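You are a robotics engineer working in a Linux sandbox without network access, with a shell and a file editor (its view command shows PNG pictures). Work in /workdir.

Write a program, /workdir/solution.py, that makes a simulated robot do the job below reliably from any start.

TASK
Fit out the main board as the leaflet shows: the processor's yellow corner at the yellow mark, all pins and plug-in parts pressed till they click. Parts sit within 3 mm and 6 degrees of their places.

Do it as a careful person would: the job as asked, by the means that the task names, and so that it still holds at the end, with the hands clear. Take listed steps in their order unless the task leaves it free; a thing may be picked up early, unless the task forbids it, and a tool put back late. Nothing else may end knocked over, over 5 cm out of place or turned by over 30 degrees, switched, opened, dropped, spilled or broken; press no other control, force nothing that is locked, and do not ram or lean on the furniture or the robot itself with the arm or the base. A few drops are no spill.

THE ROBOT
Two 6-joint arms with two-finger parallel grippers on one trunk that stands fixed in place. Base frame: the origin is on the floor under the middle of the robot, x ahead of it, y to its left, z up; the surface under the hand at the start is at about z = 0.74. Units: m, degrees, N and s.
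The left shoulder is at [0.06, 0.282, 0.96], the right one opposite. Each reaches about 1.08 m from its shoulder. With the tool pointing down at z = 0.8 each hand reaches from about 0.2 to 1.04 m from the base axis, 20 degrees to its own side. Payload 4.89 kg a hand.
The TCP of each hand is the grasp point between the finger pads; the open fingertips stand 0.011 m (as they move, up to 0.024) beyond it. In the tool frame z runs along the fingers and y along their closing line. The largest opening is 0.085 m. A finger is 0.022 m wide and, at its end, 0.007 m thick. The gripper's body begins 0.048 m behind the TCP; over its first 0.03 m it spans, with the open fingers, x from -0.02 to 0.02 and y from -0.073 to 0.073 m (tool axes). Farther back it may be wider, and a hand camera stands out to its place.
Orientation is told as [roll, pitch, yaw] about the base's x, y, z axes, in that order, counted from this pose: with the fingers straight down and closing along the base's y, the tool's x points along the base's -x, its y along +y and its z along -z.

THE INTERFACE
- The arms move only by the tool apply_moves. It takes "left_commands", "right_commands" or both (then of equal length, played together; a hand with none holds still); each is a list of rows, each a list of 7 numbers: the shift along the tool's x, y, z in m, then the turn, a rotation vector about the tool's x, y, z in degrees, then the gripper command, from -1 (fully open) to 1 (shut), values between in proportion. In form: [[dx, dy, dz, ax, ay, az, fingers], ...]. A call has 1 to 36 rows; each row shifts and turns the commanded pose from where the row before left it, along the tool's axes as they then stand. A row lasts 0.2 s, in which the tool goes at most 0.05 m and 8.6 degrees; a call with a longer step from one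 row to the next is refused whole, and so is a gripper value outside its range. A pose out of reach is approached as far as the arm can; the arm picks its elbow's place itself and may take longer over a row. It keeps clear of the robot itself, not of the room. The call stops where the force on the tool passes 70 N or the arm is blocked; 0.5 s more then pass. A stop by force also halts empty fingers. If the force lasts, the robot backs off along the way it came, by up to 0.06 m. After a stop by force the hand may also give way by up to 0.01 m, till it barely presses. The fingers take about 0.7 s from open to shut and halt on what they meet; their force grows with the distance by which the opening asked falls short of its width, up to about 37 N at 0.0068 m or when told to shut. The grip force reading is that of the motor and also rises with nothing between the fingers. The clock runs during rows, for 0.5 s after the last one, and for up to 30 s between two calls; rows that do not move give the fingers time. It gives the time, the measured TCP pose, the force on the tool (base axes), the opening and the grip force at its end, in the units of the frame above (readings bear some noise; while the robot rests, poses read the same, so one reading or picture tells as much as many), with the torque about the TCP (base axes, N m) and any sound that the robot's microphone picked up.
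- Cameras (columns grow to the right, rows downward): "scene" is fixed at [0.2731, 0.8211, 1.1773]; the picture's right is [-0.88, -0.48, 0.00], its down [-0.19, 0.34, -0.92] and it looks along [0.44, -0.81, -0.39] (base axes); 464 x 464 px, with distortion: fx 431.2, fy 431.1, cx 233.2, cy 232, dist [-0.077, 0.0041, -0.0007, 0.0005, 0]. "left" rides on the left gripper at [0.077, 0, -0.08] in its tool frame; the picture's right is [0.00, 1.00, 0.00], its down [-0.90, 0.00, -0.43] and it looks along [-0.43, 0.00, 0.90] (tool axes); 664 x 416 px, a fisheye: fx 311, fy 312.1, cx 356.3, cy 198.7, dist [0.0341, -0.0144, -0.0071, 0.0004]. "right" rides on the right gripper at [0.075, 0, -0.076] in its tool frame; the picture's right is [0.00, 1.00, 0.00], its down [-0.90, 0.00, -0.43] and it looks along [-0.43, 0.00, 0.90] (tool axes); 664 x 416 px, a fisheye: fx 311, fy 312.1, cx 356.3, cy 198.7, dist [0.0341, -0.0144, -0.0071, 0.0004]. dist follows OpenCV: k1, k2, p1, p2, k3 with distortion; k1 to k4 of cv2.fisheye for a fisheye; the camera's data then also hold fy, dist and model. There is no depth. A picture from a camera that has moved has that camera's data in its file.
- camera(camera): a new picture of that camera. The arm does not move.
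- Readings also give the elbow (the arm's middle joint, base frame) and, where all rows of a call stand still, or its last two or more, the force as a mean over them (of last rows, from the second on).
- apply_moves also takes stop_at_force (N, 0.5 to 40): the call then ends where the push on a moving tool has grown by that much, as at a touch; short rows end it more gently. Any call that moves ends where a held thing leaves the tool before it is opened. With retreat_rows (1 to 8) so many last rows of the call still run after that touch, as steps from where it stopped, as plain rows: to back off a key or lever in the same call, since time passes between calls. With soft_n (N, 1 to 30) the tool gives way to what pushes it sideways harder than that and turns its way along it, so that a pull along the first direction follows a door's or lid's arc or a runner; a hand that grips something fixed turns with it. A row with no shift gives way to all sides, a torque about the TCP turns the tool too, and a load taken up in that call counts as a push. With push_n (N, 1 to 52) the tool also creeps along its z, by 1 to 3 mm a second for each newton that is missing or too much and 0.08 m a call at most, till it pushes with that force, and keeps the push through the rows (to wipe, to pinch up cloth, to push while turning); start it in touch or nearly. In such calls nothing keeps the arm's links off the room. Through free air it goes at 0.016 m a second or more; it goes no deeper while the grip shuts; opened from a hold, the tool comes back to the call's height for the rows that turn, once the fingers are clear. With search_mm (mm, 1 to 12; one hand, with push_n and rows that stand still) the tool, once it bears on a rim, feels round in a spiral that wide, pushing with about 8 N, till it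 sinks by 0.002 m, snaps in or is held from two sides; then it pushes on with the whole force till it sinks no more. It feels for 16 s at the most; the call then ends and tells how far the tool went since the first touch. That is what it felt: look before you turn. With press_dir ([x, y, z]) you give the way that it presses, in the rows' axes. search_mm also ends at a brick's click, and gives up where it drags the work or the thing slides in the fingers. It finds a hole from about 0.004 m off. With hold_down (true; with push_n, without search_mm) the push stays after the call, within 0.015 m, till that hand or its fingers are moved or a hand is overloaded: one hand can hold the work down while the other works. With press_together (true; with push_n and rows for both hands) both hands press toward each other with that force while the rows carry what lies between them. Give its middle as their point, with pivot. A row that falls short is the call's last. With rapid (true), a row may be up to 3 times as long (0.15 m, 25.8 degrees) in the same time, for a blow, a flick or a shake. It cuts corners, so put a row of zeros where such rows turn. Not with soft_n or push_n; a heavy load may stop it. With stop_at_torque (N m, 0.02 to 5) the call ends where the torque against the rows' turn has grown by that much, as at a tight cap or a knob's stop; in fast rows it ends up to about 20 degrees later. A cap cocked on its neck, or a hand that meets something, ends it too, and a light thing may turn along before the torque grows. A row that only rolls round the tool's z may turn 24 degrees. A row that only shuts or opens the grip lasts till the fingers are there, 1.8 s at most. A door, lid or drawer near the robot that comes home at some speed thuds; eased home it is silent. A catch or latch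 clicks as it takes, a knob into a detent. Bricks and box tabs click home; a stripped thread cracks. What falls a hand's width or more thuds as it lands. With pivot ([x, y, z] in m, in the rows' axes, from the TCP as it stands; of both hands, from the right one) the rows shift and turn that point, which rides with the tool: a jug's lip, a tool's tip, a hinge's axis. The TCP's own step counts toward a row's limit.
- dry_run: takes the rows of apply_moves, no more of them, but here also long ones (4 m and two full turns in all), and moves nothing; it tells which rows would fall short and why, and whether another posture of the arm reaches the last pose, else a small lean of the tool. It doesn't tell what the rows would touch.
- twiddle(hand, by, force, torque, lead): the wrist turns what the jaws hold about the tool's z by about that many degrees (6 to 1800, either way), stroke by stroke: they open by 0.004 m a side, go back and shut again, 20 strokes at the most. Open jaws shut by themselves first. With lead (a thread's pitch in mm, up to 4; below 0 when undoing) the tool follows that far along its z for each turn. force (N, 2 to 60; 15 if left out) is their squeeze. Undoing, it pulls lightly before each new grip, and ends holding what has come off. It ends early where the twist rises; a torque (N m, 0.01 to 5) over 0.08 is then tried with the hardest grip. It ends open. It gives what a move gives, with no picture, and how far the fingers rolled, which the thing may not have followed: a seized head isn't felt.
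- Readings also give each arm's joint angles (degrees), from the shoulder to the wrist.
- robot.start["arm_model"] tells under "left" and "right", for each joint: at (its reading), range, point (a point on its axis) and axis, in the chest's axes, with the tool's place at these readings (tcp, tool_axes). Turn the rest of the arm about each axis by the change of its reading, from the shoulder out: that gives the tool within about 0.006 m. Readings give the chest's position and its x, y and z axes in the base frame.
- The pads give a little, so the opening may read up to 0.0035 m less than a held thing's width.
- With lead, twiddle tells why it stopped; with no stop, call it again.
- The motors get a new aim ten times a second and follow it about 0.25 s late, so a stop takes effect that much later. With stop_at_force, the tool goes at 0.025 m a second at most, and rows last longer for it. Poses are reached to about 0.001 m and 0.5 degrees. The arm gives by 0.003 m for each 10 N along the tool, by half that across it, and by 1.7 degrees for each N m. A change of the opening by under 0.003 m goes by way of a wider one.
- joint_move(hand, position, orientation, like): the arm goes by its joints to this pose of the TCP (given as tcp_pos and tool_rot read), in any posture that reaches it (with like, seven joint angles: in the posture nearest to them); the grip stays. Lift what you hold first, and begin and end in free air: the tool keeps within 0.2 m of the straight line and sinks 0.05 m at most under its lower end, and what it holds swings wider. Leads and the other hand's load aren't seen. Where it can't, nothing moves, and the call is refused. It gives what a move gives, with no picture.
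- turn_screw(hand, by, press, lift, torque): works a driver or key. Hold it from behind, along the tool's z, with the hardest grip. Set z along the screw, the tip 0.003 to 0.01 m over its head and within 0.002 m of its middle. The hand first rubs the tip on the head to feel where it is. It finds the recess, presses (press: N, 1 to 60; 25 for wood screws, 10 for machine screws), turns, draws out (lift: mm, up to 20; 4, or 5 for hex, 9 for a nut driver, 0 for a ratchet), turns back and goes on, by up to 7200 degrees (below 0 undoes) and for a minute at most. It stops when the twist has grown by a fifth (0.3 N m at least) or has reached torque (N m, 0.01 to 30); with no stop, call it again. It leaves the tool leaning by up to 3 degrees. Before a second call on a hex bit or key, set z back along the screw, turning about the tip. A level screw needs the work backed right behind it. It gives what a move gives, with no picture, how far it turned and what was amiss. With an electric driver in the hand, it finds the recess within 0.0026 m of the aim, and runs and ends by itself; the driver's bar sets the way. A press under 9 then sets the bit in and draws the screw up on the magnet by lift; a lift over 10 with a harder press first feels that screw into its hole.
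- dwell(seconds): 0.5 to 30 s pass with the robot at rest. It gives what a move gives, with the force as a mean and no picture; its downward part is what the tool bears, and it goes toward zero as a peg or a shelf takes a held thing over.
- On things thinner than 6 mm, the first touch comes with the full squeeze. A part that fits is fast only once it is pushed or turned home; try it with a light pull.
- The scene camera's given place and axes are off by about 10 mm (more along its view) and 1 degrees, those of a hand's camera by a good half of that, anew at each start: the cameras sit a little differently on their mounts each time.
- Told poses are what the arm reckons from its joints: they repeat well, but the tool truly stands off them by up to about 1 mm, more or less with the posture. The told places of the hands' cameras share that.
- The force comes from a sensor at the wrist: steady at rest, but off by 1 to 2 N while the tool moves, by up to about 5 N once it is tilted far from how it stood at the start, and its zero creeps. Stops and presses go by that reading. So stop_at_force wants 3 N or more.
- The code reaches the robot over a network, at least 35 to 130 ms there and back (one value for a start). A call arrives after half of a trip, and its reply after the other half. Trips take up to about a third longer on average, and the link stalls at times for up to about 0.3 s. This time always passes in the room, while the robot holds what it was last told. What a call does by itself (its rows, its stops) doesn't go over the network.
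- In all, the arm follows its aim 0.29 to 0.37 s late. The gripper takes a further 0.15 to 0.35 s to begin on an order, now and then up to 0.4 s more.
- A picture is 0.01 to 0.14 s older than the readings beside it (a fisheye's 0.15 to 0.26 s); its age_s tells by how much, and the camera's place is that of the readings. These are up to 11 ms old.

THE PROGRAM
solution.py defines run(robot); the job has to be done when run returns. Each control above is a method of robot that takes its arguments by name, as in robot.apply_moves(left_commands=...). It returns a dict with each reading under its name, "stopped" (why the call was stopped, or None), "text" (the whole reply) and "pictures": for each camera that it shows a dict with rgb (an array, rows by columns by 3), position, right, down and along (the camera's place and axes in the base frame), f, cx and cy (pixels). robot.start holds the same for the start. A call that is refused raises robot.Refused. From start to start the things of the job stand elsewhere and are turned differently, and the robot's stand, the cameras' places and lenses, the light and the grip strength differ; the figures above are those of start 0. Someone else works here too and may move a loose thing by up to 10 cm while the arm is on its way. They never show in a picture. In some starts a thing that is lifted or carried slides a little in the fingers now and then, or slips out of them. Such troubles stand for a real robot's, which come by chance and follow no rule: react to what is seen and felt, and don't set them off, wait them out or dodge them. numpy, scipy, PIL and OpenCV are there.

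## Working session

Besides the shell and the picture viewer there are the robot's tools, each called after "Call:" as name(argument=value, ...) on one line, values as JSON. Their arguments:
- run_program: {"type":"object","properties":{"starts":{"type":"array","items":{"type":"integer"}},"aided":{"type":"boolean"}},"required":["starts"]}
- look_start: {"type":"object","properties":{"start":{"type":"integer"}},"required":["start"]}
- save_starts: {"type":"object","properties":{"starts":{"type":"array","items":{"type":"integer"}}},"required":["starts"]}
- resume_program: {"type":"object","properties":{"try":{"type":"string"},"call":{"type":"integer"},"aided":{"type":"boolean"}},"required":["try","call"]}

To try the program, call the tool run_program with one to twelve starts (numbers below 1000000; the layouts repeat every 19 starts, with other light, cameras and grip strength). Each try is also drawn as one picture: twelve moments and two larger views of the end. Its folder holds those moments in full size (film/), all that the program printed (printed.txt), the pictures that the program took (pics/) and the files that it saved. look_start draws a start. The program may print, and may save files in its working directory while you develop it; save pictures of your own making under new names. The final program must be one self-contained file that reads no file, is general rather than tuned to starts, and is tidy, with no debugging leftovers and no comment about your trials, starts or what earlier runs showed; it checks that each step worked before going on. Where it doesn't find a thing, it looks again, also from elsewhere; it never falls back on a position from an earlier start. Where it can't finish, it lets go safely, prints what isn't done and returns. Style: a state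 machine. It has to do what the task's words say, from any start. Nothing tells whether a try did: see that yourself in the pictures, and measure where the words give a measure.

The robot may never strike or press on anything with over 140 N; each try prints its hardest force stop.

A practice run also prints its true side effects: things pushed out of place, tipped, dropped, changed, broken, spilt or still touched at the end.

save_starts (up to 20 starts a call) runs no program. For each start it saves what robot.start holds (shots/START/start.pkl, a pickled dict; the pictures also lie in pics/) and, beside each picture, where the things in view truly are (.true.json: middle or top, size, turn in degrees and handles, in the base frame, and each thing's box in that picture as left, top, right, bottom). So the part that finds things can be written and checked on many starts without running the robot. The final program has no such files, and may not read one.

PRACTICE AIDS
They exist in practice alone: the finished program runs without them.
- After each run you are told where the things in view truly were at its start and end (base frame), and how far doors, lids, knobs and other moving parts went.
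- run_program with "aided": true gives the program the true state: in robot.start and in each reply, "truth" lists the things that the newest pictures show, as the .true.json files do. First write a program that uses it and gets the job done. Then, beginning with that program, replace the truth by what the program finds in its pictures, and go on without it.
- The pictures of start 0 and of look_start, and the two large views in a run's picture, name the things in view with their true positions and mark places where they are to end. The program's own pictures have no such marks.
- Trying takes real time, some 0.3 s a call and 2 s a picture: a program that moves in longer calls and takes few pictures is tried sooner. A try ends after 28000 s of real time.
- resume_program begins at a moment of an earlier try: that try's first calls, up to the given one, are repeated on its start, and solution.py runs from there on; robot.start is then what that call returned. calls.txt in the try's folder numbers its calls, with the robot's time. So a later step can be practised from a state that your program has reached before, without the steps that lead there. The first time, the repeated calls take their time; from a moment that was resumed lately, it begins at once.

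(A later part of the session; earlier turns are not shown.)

```bash
cd /workdir && cat runs/012_start1/out.txt runs/012_start18/out.txt | sed 's/  */ /g' | grep -v '^grasp' | cut -c1-330
```

```text
===== processor score 0.60 [ 0.3 -1.1 -0.3] 0.8
hover op 37.6 board 0.55 [-0.7 -0.8 -0.6] part 0.55 [0.1 0. 0.4] 0.3
 off 0 0 [ 0.4 0.1 11.3] -> [ 0.6 0.1 10.3] [-0.1 0.1 0.7] stopped in row 4 (right hand): the force on the tool changed by as much as was a []
 {'push_n': 5, 'soft_n': 1} [ 0.8 0. 10.1] [-2. -0.8 6.7] 23.2 None [] []
 board moved [-0.4 -0.1 0.2] after 0.64 [35. 20.2 5. ] []
===== cooler score 0.40 [-0.2 0.9 -0.8] 5.1
hover op 49.9 board 0.61 [ 0.1 -0.2 -0.5] part 0.30 [-0.3 -0.1 -0.2] 0.7
 off 0 0 [-0.2 -0.4 18.1] -> [-0.3 -0.5 10.2] [0.3 0.3 1.5] stopped in row 9 (right hand): the force on the tool changed by as much as was a []
 {'push_n': 5, 'soft_n': 1} [-0.3 -0.4 10. ] [-0.5 -0.2 6.4] 57.6 None [] []
 board moved [-0. 0.1 0.3] after 0.31 [35.4 19.8 10.1] []
===== push pin score 0.57 [-0.3 -1.1 -0.1] 0.0
hover op 12.8 board 0.56 [ 0.1 -0.1 -0.4] part 0.48 [-0.2 -0.1 -0.1] 0.2
 off 0 0 [ 0.4 0.4 16.1] -> [-0.4 0.1 8.3] [ 0.4 -0.1 -0.2] stopped in row 11 (right hand): the force on the tool changed by as much as was []
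 {'push_n': 14, 'soft_n': 2} [-0.2 -0.1 5.7] [-2.1 0.4 14.4] 86.5 None [] []
 out [] 12.8
 off 1.3 -1.3 [ 1.1 -1. 16.3] -> [ 1.1 -0.9 16.2] [ 0.5 -0.6 0. ] stopped in row 4 (right hand): the force on the tool changed by as much as was a []
 {'push_n': 13, 'search_mm': 3} [-0.4 0.1 5.8] [-0.3 0. 0.4] 98.0 stopped in row 3 (right hand): it sank and bears again, or is held from two sides; the commanded pose is now the measured one [] ['the right tool went since the first touch: [-0.002, 0.0005, -0.0094]', 'stopped in row 3 (right hand): it sank and bears again, or is
 board moved [-0.2 -0.1 -0. ] after 0.38 [ -2.5 -16.9 3.5] []
===== square heat sink score 0.61 [ 0.2 -0.1 0.2] 0.4
hover op 28.0 board 0.51 [-0.5 0.9 -0.1] part 0.53 [-0.2 0.2 0.6] 0.6
 off 0 0 [0.6 0.2 7.7] -> [ 0. -0.2 1.8] [ 0.8 -0.1 -3.1] stopped in row 7 (left hand): the force on the tool changed by as much as was as ['heard: snap']
 out ['heard: popclock'] 28.0
 off 1.3 -1.3 [ 1.7 -1. 8.1] -> [ 1.6 -1. 6. ] [ 0.1 -0.5 1.2] stopped in row 4 (left hand): the force on the tool changed by as much as was as []
 {'push_n': 13, 'search_mm': 3} [-0.6 -0.3 1.9] [-0.6 0.1 1.2] 138.3 stopped in row 3 (left hand): it sank and bears again, or is held from two sides; the commanded pose is now the measured one ['heard: snap'] ['the left tool went since the first touch: [-0.0021, 0.001, -0.0037]', 'stopped in row 3 (left hand): it sank and bears
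 board moved [-0.4 -0.3 0.1] after 0.63 [-57. -17.5 1.8] []
===== coin cell score 0.53 [ 0.4 0.1 -0. ] 0.1
hover op 3.2 board 0.57 [-1.6 0.4 0.1] part 0.27 [-0.7 -0.1 -0.5] 0.0
 off 0 0 [ 0.2 -0. 13.7] -> [-0.2 0.1 3.9] [-0. 0.5 -0.5] stopped in row 11 (left hand): the force on the tool changed by as much as was a []
 {'push_n': 14, 'soft_n': 2} [-0.4 -0.1 1. ] [-0.8 2.2 14.5] 167.6 None ['heard: snap'] []
 out ['heard: popclock'] 3.2
 off 1.3 -1.3 [ 1.6 -1.6 13.2] -> [ 0.9 -0.5 6.3] [0.5 1. 0.2] stopped in row 9 (left hand): the force on the tool changed by as much as was as []
 {'push_n': 13, 'search_mm': 3} [ 0.8 -0.1 0.7] [-0.3 0.5 2.7] 183.2 stopped in row 3 (left hand): it sank and bears again, or is held from two sides; the commanded pose is now the measured one ['heard: snap'] ['the left tool went since the first touch: [0.0006, 0.0002, -0.0056]', 'stopped in row 3 (left hand): it sank and bears
 board moved [-0.1 -0.5 -0.1] after 0.59 [-99.1 -20.1 0.4] []
===== disk module score 0.60 [ 0.4 -0.7 -0.1] 0.2
hover op 6.4 board 0.57 [-1.7 -0.1 0.5] part 0.62 [-0.2 -0.2 -0.1] 0.4
 off 0 0 [-0.1 -0.2 10.2] -> [ 0.1 -0.3 0.9] [ 0.4 0.3 -2.3] stopped in row 10 (left hand): the force on the tool changed by as much as was a ['heard: snap']
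 out ['heard: popclock'] 6.4
 off 1.3 -1.3 [ 0.8 -1.3 10.5] -> [ 0.5 -0.9 0.8] [-0.5 1. -1.8] stopped in row 10 (left hand): the force on the tool changed by as much as was a ['heard: snap']
 {'push_n': 13, 'search_mm': 3} [ 0.4 -0.6 0.8] [1. 0.5 0.8] 223.3 stopped in row 3 (left hand): it sank and bears again, or is held from two sides; the commanded pose is now the measured one [] ['the left tool went since the first touch: [-0.0003, 0.0, 0.0]', 'stopped in row 3 (left hand): it sank and bears again, or is held fr
 board moved [-1.1 -0.7 -0.2] after 0.59 [-96.6 -79. 0.7] []
===== boot stick score 0.60 [ 0.7 -0.4 -0.1] 0.8
hover op 8.0 board 0.55 [-2.6 -0.6 -0.1] part 0.40 [ 0.4 -0.1 0.7] 0.2
 off 0 0 [-0.4 -0.1 10.9] -> [-1. -0.4 6.9] [ 0.4 0.4 -1. ] stopped in row 6 (left hand): the force on the tool changed by as much as was as []
 {'push_n': 14, 'soft_n': 2} [-0.6 0.2 1.2] [-1.1 1.9 14.4] 250.6 None ['heard: snap'] []
 out ['heard: popclock'] 8.0
 off 1.3 -1.3 [ 1.3 -1.6 10.7] -> [ 0.8 -0.8 7.1] [ 0.4 -0.1 -0.7] stopped in row 6 (left hand): the force on the tool changed by as much as was as []
 {'push_n': 13, 'search_mm': 3} [ 0.7 -0.7 1.1] [ 0.2 -0.4 1.2] 266.2 stopped in row 3 (left hand): it sank and bears again, or is held from two sides; the commanded pose is now the measured one ['heard: snap'] ['the left tool went since the first touch: [-0.0005, 0.0001, -0.0053]', 'stopped in row 3 (left hand): it sank and bea
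 board moved [-0.6 -0.4 0. ] after 0.64 [-98.9 -47.1 0.7] []
===== security module score 0.59 [ 0.1 -0.4 -0.1] 0.1
hover op 6.4 board 0.47 [-2.6 -1.5 -0.1] part 0.36 [-0.6 -0.1 -0.2] 0.4
 off 0 0 [ 0. 0.7 10.5] -> [-0.4 0.1 5.1] [-1.1 -1. -1.1] stopped in row 7 (left hand): the force on the tool changed by as much as was as []
 {'push_n': 14, 'soft_n': 2} [-0.5 -0.2 1.6] [-0.3 1. 14.2] 293.9 None ['heard: snap'] []
 out ['heard: popclock'] 6.4
 off 1.3 -1.3 [ 1.4 -1. 10. ] -> [ 1.3 -0.8 7.2] [-0.1 0.1 1. ] stopped in row 6 (left hand): the force on the tool changed by as much as was as []
 {'push_n': 13, 'search_mm': 3} [-0.6 -0.4 1.6] [0.7 0.3 0.7] 304.3 stopped in row 3 (left hand): it sank and bears again, or is held from two sides; the commanded pose is now the measured one ['heard: snap'] ['the left tool went since the first touch: [0.0005, 0.0017, -0.0054]', 'stopped in row 3 (left hand): it sank and bears 
 board moved [-0.4 0. 0.4] after 0.55 [-59.2 -79.1 0.7] []
===== memory card score 0.54 [-0.5 -0.8 0. ] 0.7
hover op 3.5 board 0.37 [-1.8 -2.5 -0.4] part 0.49 [ 0.2 0.3 -0.2] 0.5
 off 0 0 [ 0.1 -0.4 9.2] -> [0.1 0.2 6.2] [-1.1 0.4 -0.2] stopped in row 6 (right hand): the force on the tool changed by as much as was a []
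 {'push_n': 14, 'soft_n': 2} [-1.2 -0. 2. ] [-1.6 -1.2 14.9] 335.0 None ['heard: snap'] []
 out ['heard: popclock'] 3.5
 off 1.3 -1.3 [ 1.8 -0.9 8.9] -> [ 1.5 -0.8 6.5] [ 0.3 -0.7 1.5] stopped in row 6 (right hand): the force on the tool changed by as much as was a []
 {'push_n': 13, 'search_mm': 3} [-0.8 -1.9 2. ] [0.9 0.2 0.6] 346.6 stopped in row 3 (right hand): it sank and bears again, or is held from two sides; the commanded pose is now the measured one ['heard: snap'] ['the right tool went since the first touch: [-0.0014, 0.0021, -0.0042]', 'stopped in row 3 (right hand): it sank and be
 board moved [-2.3 -0.1 -0.1] after 0.57 [ 35.1 -49.9 1.5] []
===== narrow heat sink score 0.59 [-0.5 -1.8 0. ] 0.1
hover op 13.9 board 0.65 [ 0.9 -0.1 0.3] part 0.58 [-0.1 -0. -0.2] 0.2
 off 0 0 [ 0.1 -0.3 8. ] -> [0. 0.8 1.7] [-0.1 1.5 -3.5] stopped in row 6 (left hand): the force on the tool changed by as much as was as ['heard: snap']
 out ['heard: popclock'] 13.9
 off 1.3 -1.3 [ 1.5 -1.4 7.7] -> [ 1.3 -1.5 5.6] [-0.1 -0. 1. ] stopped in row 5 (left hand): the force on the tool changed by as much as was as []
 {'push_n': 13, 'search_mm': 3} [-0.1 1.5 1.8] [ 1. -0.4 1.4] 33.9 stopped in row 3 (left hand): it sank and bears again, or is held from two sides; the commanded pose is now the measured one ['heard: snap'] ['the left tool went since the first touch: [-0.0029, -0.0008, -0.0035]', 'stopped in row 3 (left hand): it sank and bears
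 board moved [-1.2 0.1 0.2] after 0.61 [100. 21.6 2.1] []
===== switch score 0.65 [ 0.6 -0.9 -0.2] 0.0
hover op 13.9 board 0.58 [-0.2 1.1 0.7] part 0.42 [-0.3 0.1 0.6] 0.6
 off 0 0 [ 0.5 -0.1 11.8] -> [-0.2 -0. 1.1] [-0.1 1. -1.1] stopped in row 11 (left hand): the force on the tool changed by as much as was a ['heard: snap']
 out ['heard: popclock'] 13.9
 off 1.3 -1.3 [ 1.6 -1.7 11.1] -> [ 1.5 -1.7 7.9] [-0.3 -0.2 0.5] stopped in row 6 (left hand): the force on the tool changed by as much as was as []
 {'push_n': 13, 'search_mm': 3} [-0.3 0.2 1.1] [ 0. -0.4 2.2] 72.5 stopped in row 3 (left hand): it sank and bears again, or is held from two sides; the commanded pose is now the measured one ['heard: snap'] ['the left tool went since the first touch: [-0.0022, -0.0015, -0.0065]', 'stopped in row 3 (left hand): it sank and bears
 board moved [-0. 0. 0.1] after 0.64 [-60.9 -52. 1.1] []
===== buzzer score 0.58 [-0.7 3.8 0. ] 0.0
hover op 13.9 board 0.53 [-0.6 0.7 0.5] part 0.40 [-0.1 -0.3 0.1] 0.3
 off 0 0 [ 0.2 -0.3 10.9] -> [0. 0. 1.8] [-0.2 -0.3 -2.6] stopped in row 11 (left hand): the force on the tool changed by as much as was a ['heard: snap']
 out ['heard: popclock'] 13.9
 off 1.3 -1.3 [ 1. -1.2 11.7] -> [ 0.5 -0.2 6.5] [-0.7 2.5 -0.7] stopped in row 7 (left hand): the force on the tool changed by as much as was as []
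 {'push_n': 13, 'search_mm': 3} [0.3 0. 1.7] [-1.4 0. 0.4] 108.2 stopped in row 3 (left hand): it sank and bears again, or is held from two sides; the commanded pose is now the measured one ['heard: snap'] ['the left tool went since the first touch: [-0.0006, -0.0005, -0.0043]', 'stopped in row 3 (left hand): it sank and bears a
 board moved [0. 0.2 0. ] after 0.51 [-27. 58. 1.5] []
===== memory card score 0.46 [0.2 1. 0.1] 0.3
hover op 3.6 board 0.52 [-0.5 0.2 0.6] part 0.45 [ 0.3 -0. -0.7] 0.3
 off 0 0 [-0.6 0.2 8.6] -> [-1.1 0. 4.4] [-1.2 -0.2 -0. ] stopped in row 7 (right hand): the force on the tool changed by as much as was a []
 {'push_n': 14, 'soft_n': 2} [-1.4 -0.1 1.4] [-1.4 0.3 12.5] 139.4 None ['heard: snap'] []
 out ['heard: popclock'] 3.6
 off 1.3 -1.3 [ 2.1 -1.1 8.5] -> [ 2.2 -0.9 5.7] [-0.3 0.2 0.7] stopped in row 6 (right hand): the force on the tool changed by as much as was a []
 {'push_n': 13, 'search_mm': 3} [-1.3 -0.7 1.2] [-0.7 -0.7 1.1] 151.2 stopped in row 3 (right hand): it sank and bears again, or is held from two sides; the commanded pose is now the measured one ['heard: snap'] ['the right tool went since the first touch: [0.0, 0.0028, -0.0041]', 'stopped in row 3 (right hand): it sank and bear
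 board moved [-1. -0.2 -0.2] after 0.53 [ 34.9 -50. 1.1] []
===== network card score 0.48 [ 0.8 -1. 0.1] 1.3
hover op 1.7 board 0.54 [-0.7 -0.6 0.7] part 0.54 [-0.4 0.1 -0.2] 0.3
 off 0 0 [-0.6 0.2 12.4] -> [-0.2 -0.7 8. ] [-0.2 -0.9 1.3] stopped in row 6 (left hand): the force on the tool changed by as much as was as []
 {'push_n': 14, 'soft_n': 2} [-0.4 -1. 1.8] [ 0.5 0.1 11.5] 182.8 None ['heard: snap'] []
 out ['heard: popclock'] 1.7
 off 1.3 -1.3 [ 0.8 -1.2 11.5] -> [-0.6 -1.7 1.6] [-3. 0.1 0. ] stopped in row 12 (left hand): the force on the tool changed by as much as was a ['heard: snap']
 {'push_n': 13, 'search_mm': 3} [-2.9 -5.2 0.6] [-0.9 -0.4 1.4] 206.9 stopped in row 3 (left hand): it sank and bears again, or is held from two sides; the commanded pose is now the measured one [] ['the left tool went since the first touch: [-0.0021, 0.0028, -0.001]', 'stopped in row 3 (left hand): it sank and bears again, or i
 board moved [-2.8 3.1 0.1] after 0.43 [-64.4 65.5 0.7] []
```

```bash
cd /workdir && ls && wc -l src/*.py dev/*.py exp/*.py && cat src/a_geometry.py
```

```text
dev
exp
pics
runs
shots
solution.py
src
start0
v
  274 src/a_geometry.py
  170 src/b_things.py
  242 src/c_vision.py
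  117 src/e_arms.py
   83 dev/ba.py
   55 dev/base.py
    7 dev/build.py
    6 dev/edit.py
   37 dev/fitparts.py
   11 dev/io_.py
  151 dev/lib.py
   23 dev/ortho.py
    7 dev/truth.py
   21 exp/noise.py
   74 exp/phys.py
   77 exp/phys2.py
   45 exp/show.py
   26 exp/survey.py
 1426 total
"""Fits out the main board as the leaflet shows.

Lengths are in metres, except in the descriptions of shapes, which are in millimetres.
A pose is a 4 x 4 matrix.
"""
import copy
import functools
import itertools
import re

import cv2
import numpy as np
from scipy.spatial.transform import Rotation

MM = 0.001
TABLE_Z = 0.74
X, Y, Z = np.eye(3)


# ---------------------------------------------------------------- poses

def unit(v):
    v = np.asarray(v, float)
    return v / (np.linalg.norm(v, axis=-1, keepdims=True) + 1e-12)


def pose(place=(0, 0, 0), axes=np.eye(3)):
    T = np.eye(4)
    T[:3, :3], T[:3, 3] = axes, place
    return T


def shift(x=0.0, y=0.0, z=0.0):
    """A pure shift, given in millimetres."""
    return pose(np.array([x, y, z]) * MM)


def turn(axis, degrees):
    return pose(axes=Rotation.from_rotvec(unit(axis) * np.radians(degrees)).as_matrix())


def frame(place, z, y):
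    """The pose with this z axis whose y axis is as near to y as can be."""
    z = unit(z)
    x = unit(np.cross(y, z))
    return pose(place, np.column_stack([x, np.cross(z, x), z]))


def inverse(T):
    return pose(-T[:3, :3].T @ T[:3, 3], T[:3, :3].T)


def apply(T, points):
    return np.asarray(points) @ T[:3, :3].T + T[:3, 3]


def twisted(T, twist, centre):
    """T shifted by twist[:3] and turned by the rotation vector twist[3:] about centre."""
    R = Rotation.from_rotvec(twist[3:]).as_matrix()
    return pose(R @ (T[:3, 3] - centre) + centre + twist[:3], R @ T[:3, :3])


def rotation_vector(R):
    return Rotation.from_matrix(R[:3, :3]).as_rotvec()


def angle_between(A, B):
    return np.degrees(np.arccos(np.clip((np.sum(A[:3, :3] * B[:3, :3]) - 1) / 2, -1, 1)))


def distance_between(A, B):
    return np.linalg.norm(A[:3, 3] - B[:3, 3])


def blend(A, B, share):
    twist = np.r_[B[:3, 3] - A[:3, 3], rotation_vector(B @ inverse(A))]
    return twisted(A, twist * share, A[:3, 3])


def lifted(T, height):
    return pose(height * Z) @ T


def heading(v):
    return np.degrees(np.arctan2(v[1], v[0]))


DOWN = turn(Y, 180)


# ---------------------------------------------------------------- shapes

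PRISM_AXES = {"z": np.eye(3), "x": np.eye(3)[:, [1, 2, 0]], "y": np.eye(3)[:, [0, 2, 1]]}
MOST_SIDES = 12


class Solid:
    """A convex prism: an outline in the two other coordinates, drawn out along one axis."""

    def __init__(self, outline, span, colour, axis="z", radius=0.0, sharp=True):
        outline = np.asarray(outline, float) * MM
        following = np.roll(outline, -1, 0)
        if np.sum(outline[:, 0] * following[:, 1] - outline[:, 1] * following[:, 0]) < 0:
            outline = outline[::-1]
        self.outline, self.span = outline, np.sort(np.array(span, float)) * MM
        self.colour, self.radius, self.sharp = colour, radius * MM, sharp
        self.place = pose(axes=PRISM_AXES[axis])

    def moved(self, T):
        other = copy.copy(self)
        other.place = T @ self.place
        return other

    def sides(self):
        start = self.outline
        run = np.roll(start, -1, 0) - start
        return start, run, unit(np.column_stack([run[:, 1], -run[:, 0], np.zeros(len(run))]))

    def corners(self):
        return apply(self.place, np.vstack([np.column_stack([self.outline, np.full(len(self.outline), z)])
                                            for z in self.span]))

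    def planes(self):
        """Rows (normal, offset): a point is inside where normal . point <= offset for all."""
        start, _, out = self.sides()
        normals = np.vstack([Z, -Z, out]) @ self.place[:3, :3].T
        offsets = np.r_[self.span[1], -self.span[0], np.sum(out[:, :2] * start, 1)] + normals @ self.place[:3, 3]
        return np.column_stack([normals, offsets])[np.minimum(np.arange(MOST_SIDES + 2), len(offsets) - 1)]

    def rim(self, step):
        """Points round the outline, with the directions along it and out of it."""
        if self.radius:
            count = max(8, int(2 * np.pi * self.radius / step))
            a = np.arange(count) * 2 * np.pi / count
            out = np.column_stack([np.cos(a), np.sin(a), 0 * a])
            return np.r_[self.outline.mean(0), 0] + out * self.radius, np.cross(Z, out), out
        start, run, out = self.sides()
        counts = np.maximum(1, np.round(np.linalg.norm(run, axis=1) / step)).astype(int)
        side = np.repeat(np.arange(len(run)), counts)
        share = np.concatenate([(np.arange(n) + 0.5) / n for n in counts])
        points = np.column_stack([start[side] + run[side] * share[:, None], 0 * share])
        return points, np.cross(Z, out[side]), out[side]

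    def levels(self, step):
        count = int(round(np.ptp(self.span) / step))
        return self.span[0] + (np.arange(count) + 0.5) / max(count, 1) * np.ptp(self.span)

    def edges(self, step):
        """Rows (point, direction, normal of one face, normal of the other) along the sharp edges."""
        points, along, out = self.rim(step)
        rows = [np.stack([points + z * Z, along, out, 0 * out + cap], 1) for z, cap in zip(self.span, (-Z, Z))]
        if not self.radius:
            start, _, out = self.sides()
            corner = np.column_stack([start, np.zeros(len(start))])
            rows += [np.stack([corner + z * Z, 0 * out + Z, out, np.roll(out, 1, 0)], 1) for z in self.levels(step)]
        rows = np.concatenate(rows) @ self.place[:3, :3].T
        rows[:, 0] += self.place[:3, 3]
        return rows

    def contour(self, eye, step):
        """Points and directions along the two lines that bound a cylinder as seen from eye."""
        middle = self.outline.mean(0)
        towards = apply(inverse(self.place), eye)[:2] - middle
        spread = np.arccos(min(1.0, self.radius / (np.linalg.norm(towards) + 1e-9)))
        angles = np.arctan2(towards[1], towards[0]) + np.array([-spread, spread])
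        points = np.array([np.r_[middle + self.radius * np.array([np.cos(a), np.sin(a)]), z]
                           for a in angles for z in self.levels(step)]).reshape(-1, 3)
        return apply(self.place, points), np.tile(self.place[:3, 2], (len(points), 1))

    def skin(self, step):
        """Points spread over the surface, and their normals."""
        rim, _, out = self.rim(step)
        heights = self.levels(step)
        points, normals = [rim + z * Z for z in heights], [out] * len(heights)
        low, size = self.outline.min(0), np.ptp(self.outline, axis=0)
        counts = np.maximum(1, np.round(size / step)).astype(int)
        grid = low + (np.indices(counts).reshape(2, -1).T + 0.5) / counts * size
        start, _, side = self.sides()
        grid = grid[np.all(grid @ side[:, :2].T <= np.sum(side[:, :2] * start, 1), axis=1)]
        for z, cap in zip(self.span, (-Z, Z)):
            points.append(np.column_stack([grid, np.full(len(grid), z)]))
            normals.append(np.tile(cap, (len(grid), 1)))
        return apply(self.place, np.vstack(points)), np.vstack(normals) @ self.place[:3, :3].T


def block(x, y, z, colour, sharp=True):
    """A box from its three ranges; a single number stands for a width centred on zero."""
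    x, y, z = [(-r / 2, r / 2) if np.isscalar(r) else r for r in (x, y, z)]
    return Solid([(x[0], y[0]), (x[1], y[0]), (x[1], y[1]), (x[0], y[1])], z, colour, sharp=sharp)


def rod(centre, diameter, span, colour, axis="z", sharp=True):
    a = np.arange(MOST_SIDES) * 2 * np.pi / MOST_SIDES
    outline = np.array(centre) + np.column_stack([np.cos(a), np.sin(a)]) * diameter / 2
    return Solid(outline, span, colour, axis, diameter / 2, sharp)


def link(a, b, radius, span, colour, axis="z", sharp=False):
    """A flat bar with rounded ends about the points a and b."""
    angles = np.radians(heading(np.subtract(b, a)) + np.linspace(-90, 90, 5))
    arc = np.column_stack([np.cos(angles), np.sin(angles)]) * radius
    return Solid(np.vstack([b + arc, a - arc]), span, colour, axis, sharp=sharp)


def placed(solids, x=0.0, y=0.0, z=0.0, yaw=0.0):
    return [s.moved(shift(x, y, z) @ turn(Z, yaw)) for s in solids]


class Shape:
    """A union of convex solids that can be drawn, matched to pictures and kept clear of."""

    def __init__(self, solids, step=2.0):
        self.solids, self.step = solids, step * MM
        self.planes = np.array([s.planes() for s in solids])
        corners = [s.corners() for s in solids]
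        self.corners = np.vstack(corners)
        self.middles = np.array([c.mean(0) for c in corners])
        self.radii = np.array([np.linalg.norm(c - m, axis=1).max() for c, m in zip(corners, self.middles)])
        self.middle = (self.corners.min(0) + self.corners.max(0)) / 2
        self.radius = np.linalg.norm(self.corners - self.middle, axis=1).max()
        self.colours = np.array([PALETTE[s.colour] for s in solids], float)

    def edges(self):
        rows = np.concatenate([s.edges(self.step) for s in self.solids if s.sharp] + [np.zeros((0, 4, 3))])
        return rows[self.clearance(rows[:, 0]) > -0.1 * MM]

    def skin(self):
        """Points on the outside, their normals and the solids that they belong to."""
        samples = [s.skin(self.step * 1.25) for s in self.solids]
        points, normals = [np.vstack(column) for column in zip(*samples)]
        owner = np.repeat(np.arange(len(samples)), [len(p) for p, _ in samples])
        outside = self.clearance(points + normals * 0.2 * MM) > 0
        return points[outside], normals[outside], owner[outside]

    def cloud(self):
        """Points that fence the shape in."""
        points = np.vstack([self.corners, self.skin[0]] + [s.edges(self.step * 1.25)[:, 0] for s in self.solids])
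        return points[np.unique(np.round(points / self.step), axis=0, return_index=True)[1]]

    def clearance(self, points, reach=0.02):
        """How far each point is outside, up to reach; below zero it is inside."""
        result = np.full(len(points), reach)
        for planes, middle, radius in zip(self.planes, self.middles, self.radii):
            near = np.nonzero(np.sum((points - middle) ** 2, 1) < (radius + reach) ** 2)[0]
            if len(near):
                result[near] = np.minimum(result[near], (points[near] @ planes[:, :3].T - planes[:, 3]).max(1))
        return result

    def cast(self, eye, rays):
        """For each ray from eye: how far it goes, the solid that it hits (or -1) and the normal there."""
        to_middle = self.middles - eye
        ahead = rays @ to_middle.T
        ray, solid = np.nonzero(np.sum(to_middle ** 2, 1) - np.maximum(ahead, 0) ** 2 < self.radii ** 2)
        gap = (self.planes[..., 3] - self.planes[..., :3] @ eye)[solid]
        rate = np.einsum("pfk,pk->pf", self.planes[solid, :, :3], rays[ray])
        crossing = gap / np.where(np.abs(rate) < 1e-9, 1e-9, rate)
        entering = np.where(rate <= -1e-9, crossing, -np.inf)
        enter, leave = entering.max(1), np.where(rate > -1e-9, crossing, np.inf).min(1)
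        hits = np.nonzero((enter < leave) & (enter > 0))[0]
        hits = hits[np.argsort(-enter[hits])]
        depth, owner, normal = np.full(len(rays), np.inf), np.full(len(rays), -1), np.zeros((len(rays), 3))
        depth[ray[hits]], owner[ray[hits]] = enter[hits], solid[hits]
        normal[ray[hits]] = self.planes[solid[hits], entering[hits].argmax(1), :3]
        return depth, owner, normal

    def outline_from(self, eye):
        """Points and directions along all edges that face eye."""
        point, along, one, other = self.edges.transpose(1, 0, 2)
        facing = (np.sum((eye - point) * one, 1) > 0) | (np.sum((eye - point) * other, 1) > 0)
        rows = [(point[facing], along[facing])] + [s.contour(eye, self.step) for s in self.solids if s.radius and s.sharp]
        return [np.vstack(column) for column in zip(*rows)]
```

```bash
cd /workdir && cat src/b_things.py
```

```text
# ---------------------------------------------------------------- what the things look like

PALETTE = {
    "black": (40, 38, 40), "dark": (12, 12, 12), "white": (205, 200, 195), "silver": (150, 145, 145),
    "grey": (105, 108, 118), "frame": (70, 70, 76), "green": (45, 100, 65), "blue": (50, 70, 145),
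    "gold": (165, 120, 35), "yellow": (205, 170, 45), "red": (170, 50, 50), "orange": (190, 105, 40),
    "teal": (45, 130, 130), "purple": (105, 55, 145), "pad": (100, 100, 104), "rubber": (45, 42, 42),
    "pink": (175, 90, 120), "lime": (85, 130, 50), "sky": (60, 115, 155),
}
PAINT = 0.05


def finger_reach(opening):
    """How far the fingertips stand beyond the TCP."""
    return (np.sqrt(57.5 ** 2 - (opening / MM / 2 - 5.7) ** 2) - 33.0) * MM


@functools.lru_cache(maxsize=64)
def hand_shape(opening):
    """The gripper with its camera and wrist, in the tool frame."""
    half, tip = opening / MM / 2, finger_reach(opening) / MM
    root, knuckle = np.array([13.2, -77.5]), np.array([half + 7.5, tip - 44.5])
    swing = np.radians(heading(knuckle - root) - 49.94 - 6.7)
    crank = np.array([30.6, -83.5])
    crank_end, heel = crank + 31.7 * np.array([np.cos(swing), np.sin(swing)]), knuckle + (18, -6.5)

    def pad(near, far, colour):
        outline = [(-11, tip - 37.4), (11, tip - 37.4), (11, tip - 3.9), (9.9, tip - 1.2), (7.2, tip - 0.1),
                   (-7.2, tip - 0.1), (-9.9, tip - 1.2), (-11, tip - 3.9)]
        return Solid(outline, (half + near, half + far), colour, "y")

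    finger = [pad(-0.1, 1.2, "rubber"), pad(1.2, 6.3, "pad"),
              block(15, (half + 6.3, half + 13.8), (tip - 45, tip - 6.3), "black", False),
              link(root, knuckle, 6.5, (-17.7, 17.7), "black", "x"),
              link(root, root + (knuckle - root) * 0.58, 6.8, (-19.7, 19.7), "black", "x"),
              link(crank_end, heel, 6.5, (-13.7, 13.7), "black", "x"),
              link(knuckle, heel, 6.5, (-7.5, 7.5), "black", "x"),
              link(crank, crank_end, 8.5, (-7, 7), "black", "x")]
    palm = [(-19, -48), (19, -48), (43, -80), (38, -102), (-38, -102), (-43, -80)]
    body = [Solid(palm, (-14.7, 14.7), "black", "x", sharp=False),
            rod((0, 0), 80, (-290, -101), "black", sharp=False),
            block((-57, -29), 42, (-122, -82), "black", False)]
    camera = [block(28, 28, (-27, -1), "black", False).moved(shift(77, 0, -81) @ turn(Y, -25.5)),
              link((35, -128), (85, -100), 7, (-7, 7), "black", "y")]
    return Shape(finger + placed(finger, yaw=180) + body + camera)


def socket(length, width, top, colour, hole):
    return [block(length, width, (0, top), colour), block(*hole, (top, top + PAINT), "dark", False)]


def fence(length, width, top, colour, wall=1.4):
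    half = [block(length, (width / 2 - wall, width / 2), (0, top), colour),
            block((length / 2 - wall, length / 2), width - 2 * wall, (0, top), colour)]
    return half + placed(half, yaw=180)


def board_shape():
    """The bare board; z counts from the top of its sheet."""
    solids = [block(244, 206, (-19.6, -13), "frame", False), block((-115.5, 113.5), 191, (-1.6, 0), "green")]
    solids += [rod((x, y), 5.3, (0, 2), "silver") for x in (-111, 109) for y in (-91, 91)]
    capacitors = [(11 + 9.5 * i, 68) for i in range(6)] + [(81, 2 + 9 * i) for i in range(5)] \
        + [(-26, 10 + 10 * i) for i in range(3)]
    for centre in capacitors:
        solids += [rod(centre, 6, (0, 7.2), "black", sharp=False), rod(centre, 5.4, (7.2, 7.2 + PAINT), "silver")]
    for x, top, colour in (((-31, -15), 16, "silver"), ((-7, 24), 13, "blue"), ((33, 49), 16, "silver"),
                           ((57, 75), 18, "silver"), ((83, 97), 14, "purple")):
        solids += [block(x, (79, 97), (0, top), colour)]
    solids += placed([block(52, 9, (0, 8), "white")], 37, -89.7)
    solids += placed([block(44.5, 44.5, (0, 5), "white"), block(32, 32, (5, 5 + PAINT), "gold")], 35, 20)
    corner = [block((12, 22.2), (19.8, 22.2), (5, 8), "white"), block((19.8, 22.2), (12, 19.8), (5, 8), "white"),
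              rod((37.5, 37.5), 12.2, (0, 9.5), "black"), rod((37.5, 37.5), 4.8, (9.5, 9.5 + PAINT), "dark"),
              block((59.6, 62.4), 6, (0, 15), "black").moved(turn(Z, 45))]
    for yaw in (0, 90, 180, 270):
        solids += placed(corner, 35, 20, yaw=yaw)
    solids += placed(fence(18.8, 55, 4.6, "black") + [block(16, 52, (0, 1.5), "black", False)], 100, 22)
    solids += placed(fence(33, 33, 4.6, "black") + [block(30, 30, (0, 1.5), "black", False)], -57, -17)
    solids += placed(socket(15.2, 9.1, 8.2, "white", (10, 4.5)), -27, 58)
    solids += placed(socket(18.2, 10.5, 8.2, "red", (13, 6)), -61, -52)
    solids += placed(socket(24.8, 8, 10.3, "black", (20, 3)), -99, -20)
    solids += placed(socket(13.8, 7.5, 7.6, "silver", (9, 3)), -99, -47)
    solids += placed(socket(19.3, 7.5, 7.1, "orange", (14, 2.5)), -97, -79)
    solids += placed(socket(21.2, 7.5, 7.1, "teal", (15, 2.5)), -59, -79)
    for y in (-50, -74):
        solids += placed(socket(138.4, 6.6, 6, "blue", (133, 2)), 35, y)
    solids += placed(socket(85.2, 6.7, 9.3, "white", (81, 2)), -102, 38, yaw=90)
    solids += placed(socket(26, 6.3, 8.8, "black", (21, 2)), -64, 66, yaw=90)
    return Shape(solids, 3.0)


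BOARD = board_shape()
BOARD_Z = TABLE_Z + 19.6 * MM


def bevelled(length, width, span, bevel, colour):
    x, y = length / 2, width / 2
    half = [(x, bevel - y), (x, y - bevel), (x - bevel, y), (bevel - x, y)]
    return Solid(half + [(-a, -b) for a, b in half], span, colour)


def finned(length, width, base, top, counts, thickness, colour):
    """A plate with a grid of square fins that stand flush with its edges."""
    xs, ys = [np.linspace(-(size - thickness) / 2, (size - thickness) / 2, n) for size, n in zip((length, width), counts)]
    fin = block(thickness, thickness, (base, top), colour)
    return [block(length, width, (0, base), colour)] + [fin.moved(shift(x, y)) for x in xs for y in ys]


def processor_shape():
    sheet = [(-18.75, -14), (-14, -18.75), (18.75, -18.75), (18.75, 18.75), (-18.75, 18.75)]
    return Shape([Solid(sheet, (0, 1.5), "green"), block(30.6, 30.6, (1.5, 4.7), "silver"),
                  Solid([(-15.3, -15.3), (-7, -15.3), (-15.3, -7)], (4.7, 4.7 + PAINT), "yellow")])


def cooler_shape():
    leg = [block((30, 49), 8, (0, 4), "silver"), rod((53.03, 0), 12, (0, 4), "silver"),
           rod((53.03, 0), 5.5, (4, 4 + PAINT), "dark")]
    return Shape(finned(50, 50, 4.5, 34, (9, 9), 2.4, "silver") + [s for k in range(4) for s in placed(leg, yaw=45 + 90 * k)])


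def pin_shape():
    return Shape([rod((0, 0), 2.6, (0, 1.8), "white", sharp=False), rod((0, 0), 4.2, (1.8, 12.8), "white"),
                  rod((0, 0), 8.8, (12.8, 26.6), "white"), rod((0, 0), 12.6, (26.6, 42), "black")], 1.5)


def module_shape(colour, width, height, tab, notch, label):
    return Shape([block(width, 6.4, (7, height), colour), block((-tab / 2, notch - 1), 2.4, (0, 7), colour),
                  block((notch + 1, tab / 2), 2.4, (0, 7), colour),
                  block(width - 4, (-3.2 - PAINT, -3.2), label, "white")], 1.5)


def memory_shape():
    solids = [block(133, 1.3, (5.3, 31), "green"), block((-66.5, -13), 1.3, (0, 5.3), "green"),
              block((-11, 66.5), 1.3, (0, 5.3), "green")]
    solids += [block(x, 1.3 + 2 * PAINT, (0.9, 4.3), "gold") for x in ((-66, -15), (-10, 66))]
    solids += [block(11.3, 3.5, (12.6, 26.2), "black").moved(shift(15.8 * (k - 3.5))) for k in range(8)]
    return Shape(solids + [block((-58.1, -17.7), (-1.75 - PAINT, -1.75), (13.2, 25.5), "white")], 3.0)


def card_shape(colour, first, last, tab, notch, shoulder, jacks):
    solids = [block(1.6, (first, last), (shoulder, 56), colour), block(1.6, (-tab / 2, notch - 1), (0, shoulder), colour),
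              block(1.6, (notch + 1, tab / 2), (0, shoulder), colour),
              block((-2, 16), (last + 0.1, last + 0.9), (11.5, 64), "silver")]
    solids += [block(1.6 + 2 * PAINT, y, (0.7, 3.8), "gold") for y in ((1 - tab / 2, notch - 2), (notch + 2, tab / 2 - 1))]
    chips = [((11.7, 25.5), (29.7, 43.5)), ((31.4, 36.9), (34, 43)), ((31, 39.4), (21.3, 26.3))]
    solids += [block((0.8, 2.3), np.add(y, first), z, "black") for y, z in chips]
    solids += [rod((first + 8.2 + 8 * k, 17.3), 4.4, (0.8, 6.4), "silver", "x") for k in range(3)]
    return Shape(solids + [block((0.8, top), (last - depth, last), z, shade) for top, depth, z, shade in jacks], 3.0)


SHAPES = {
    "processor": processor_shape(),
    "cooler": cooler_shape(),
    "push pin": pin_shape(),
    "narrow heat sink": Shape(finned(14, 50, 5, 22, (3, 10), 2.4, "gold")),
    "square heat sink": Shape(finned(28, 28, 5, 20, (6, 6), 2.4, "gold")),
    "switch": Shape([block(12.9, 5.2, (0, 8), "black"), block(19.6, 13.8, (8, 21.6), "red"),
                     rod((0, 0), 9, (21.6, 23.5), "silver")], 1.5),
    "buzzer": Shape([block(10, 4, (0, 8), "black"), rod((0, 0), 13.6, (8, 21.3), "black"),
                     rod((0, 0), 3, (21.3, 21.3 + PAINT), "silver")], 1.5),
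    "coin cell": Shape([rod((0, 10), 20, (-1.6, 1.6), "silver", "y")], 1.5),
    "disk module": module_shape("purple", 24, 40, 14, 3, (25.5, 35)),
    "boot stick": Shape([block(9, 2.6, (0, 7), "silver"), bevelled(16, 8, (7, 40), 1.2, "yellow")], 1.5),
    "security module": module_shape("teal", 20, 28, 16, -3, (14.5, 24)),
    "memory card": memory_shape(),
    "sound card": card_shape("red", -41, 57, 80, 24, 9, [(13, 16, (15 + 12.3 * k, 26 + 12.3 * k), shade)
                                                         for k, shade in enumerate(("pink", "lime", "sky"))]),
    "network card": card_shape("blue", -45, 29, 20, 4.5, 9, [(13, 16, (16, 34.3), "silver")]),
}
```

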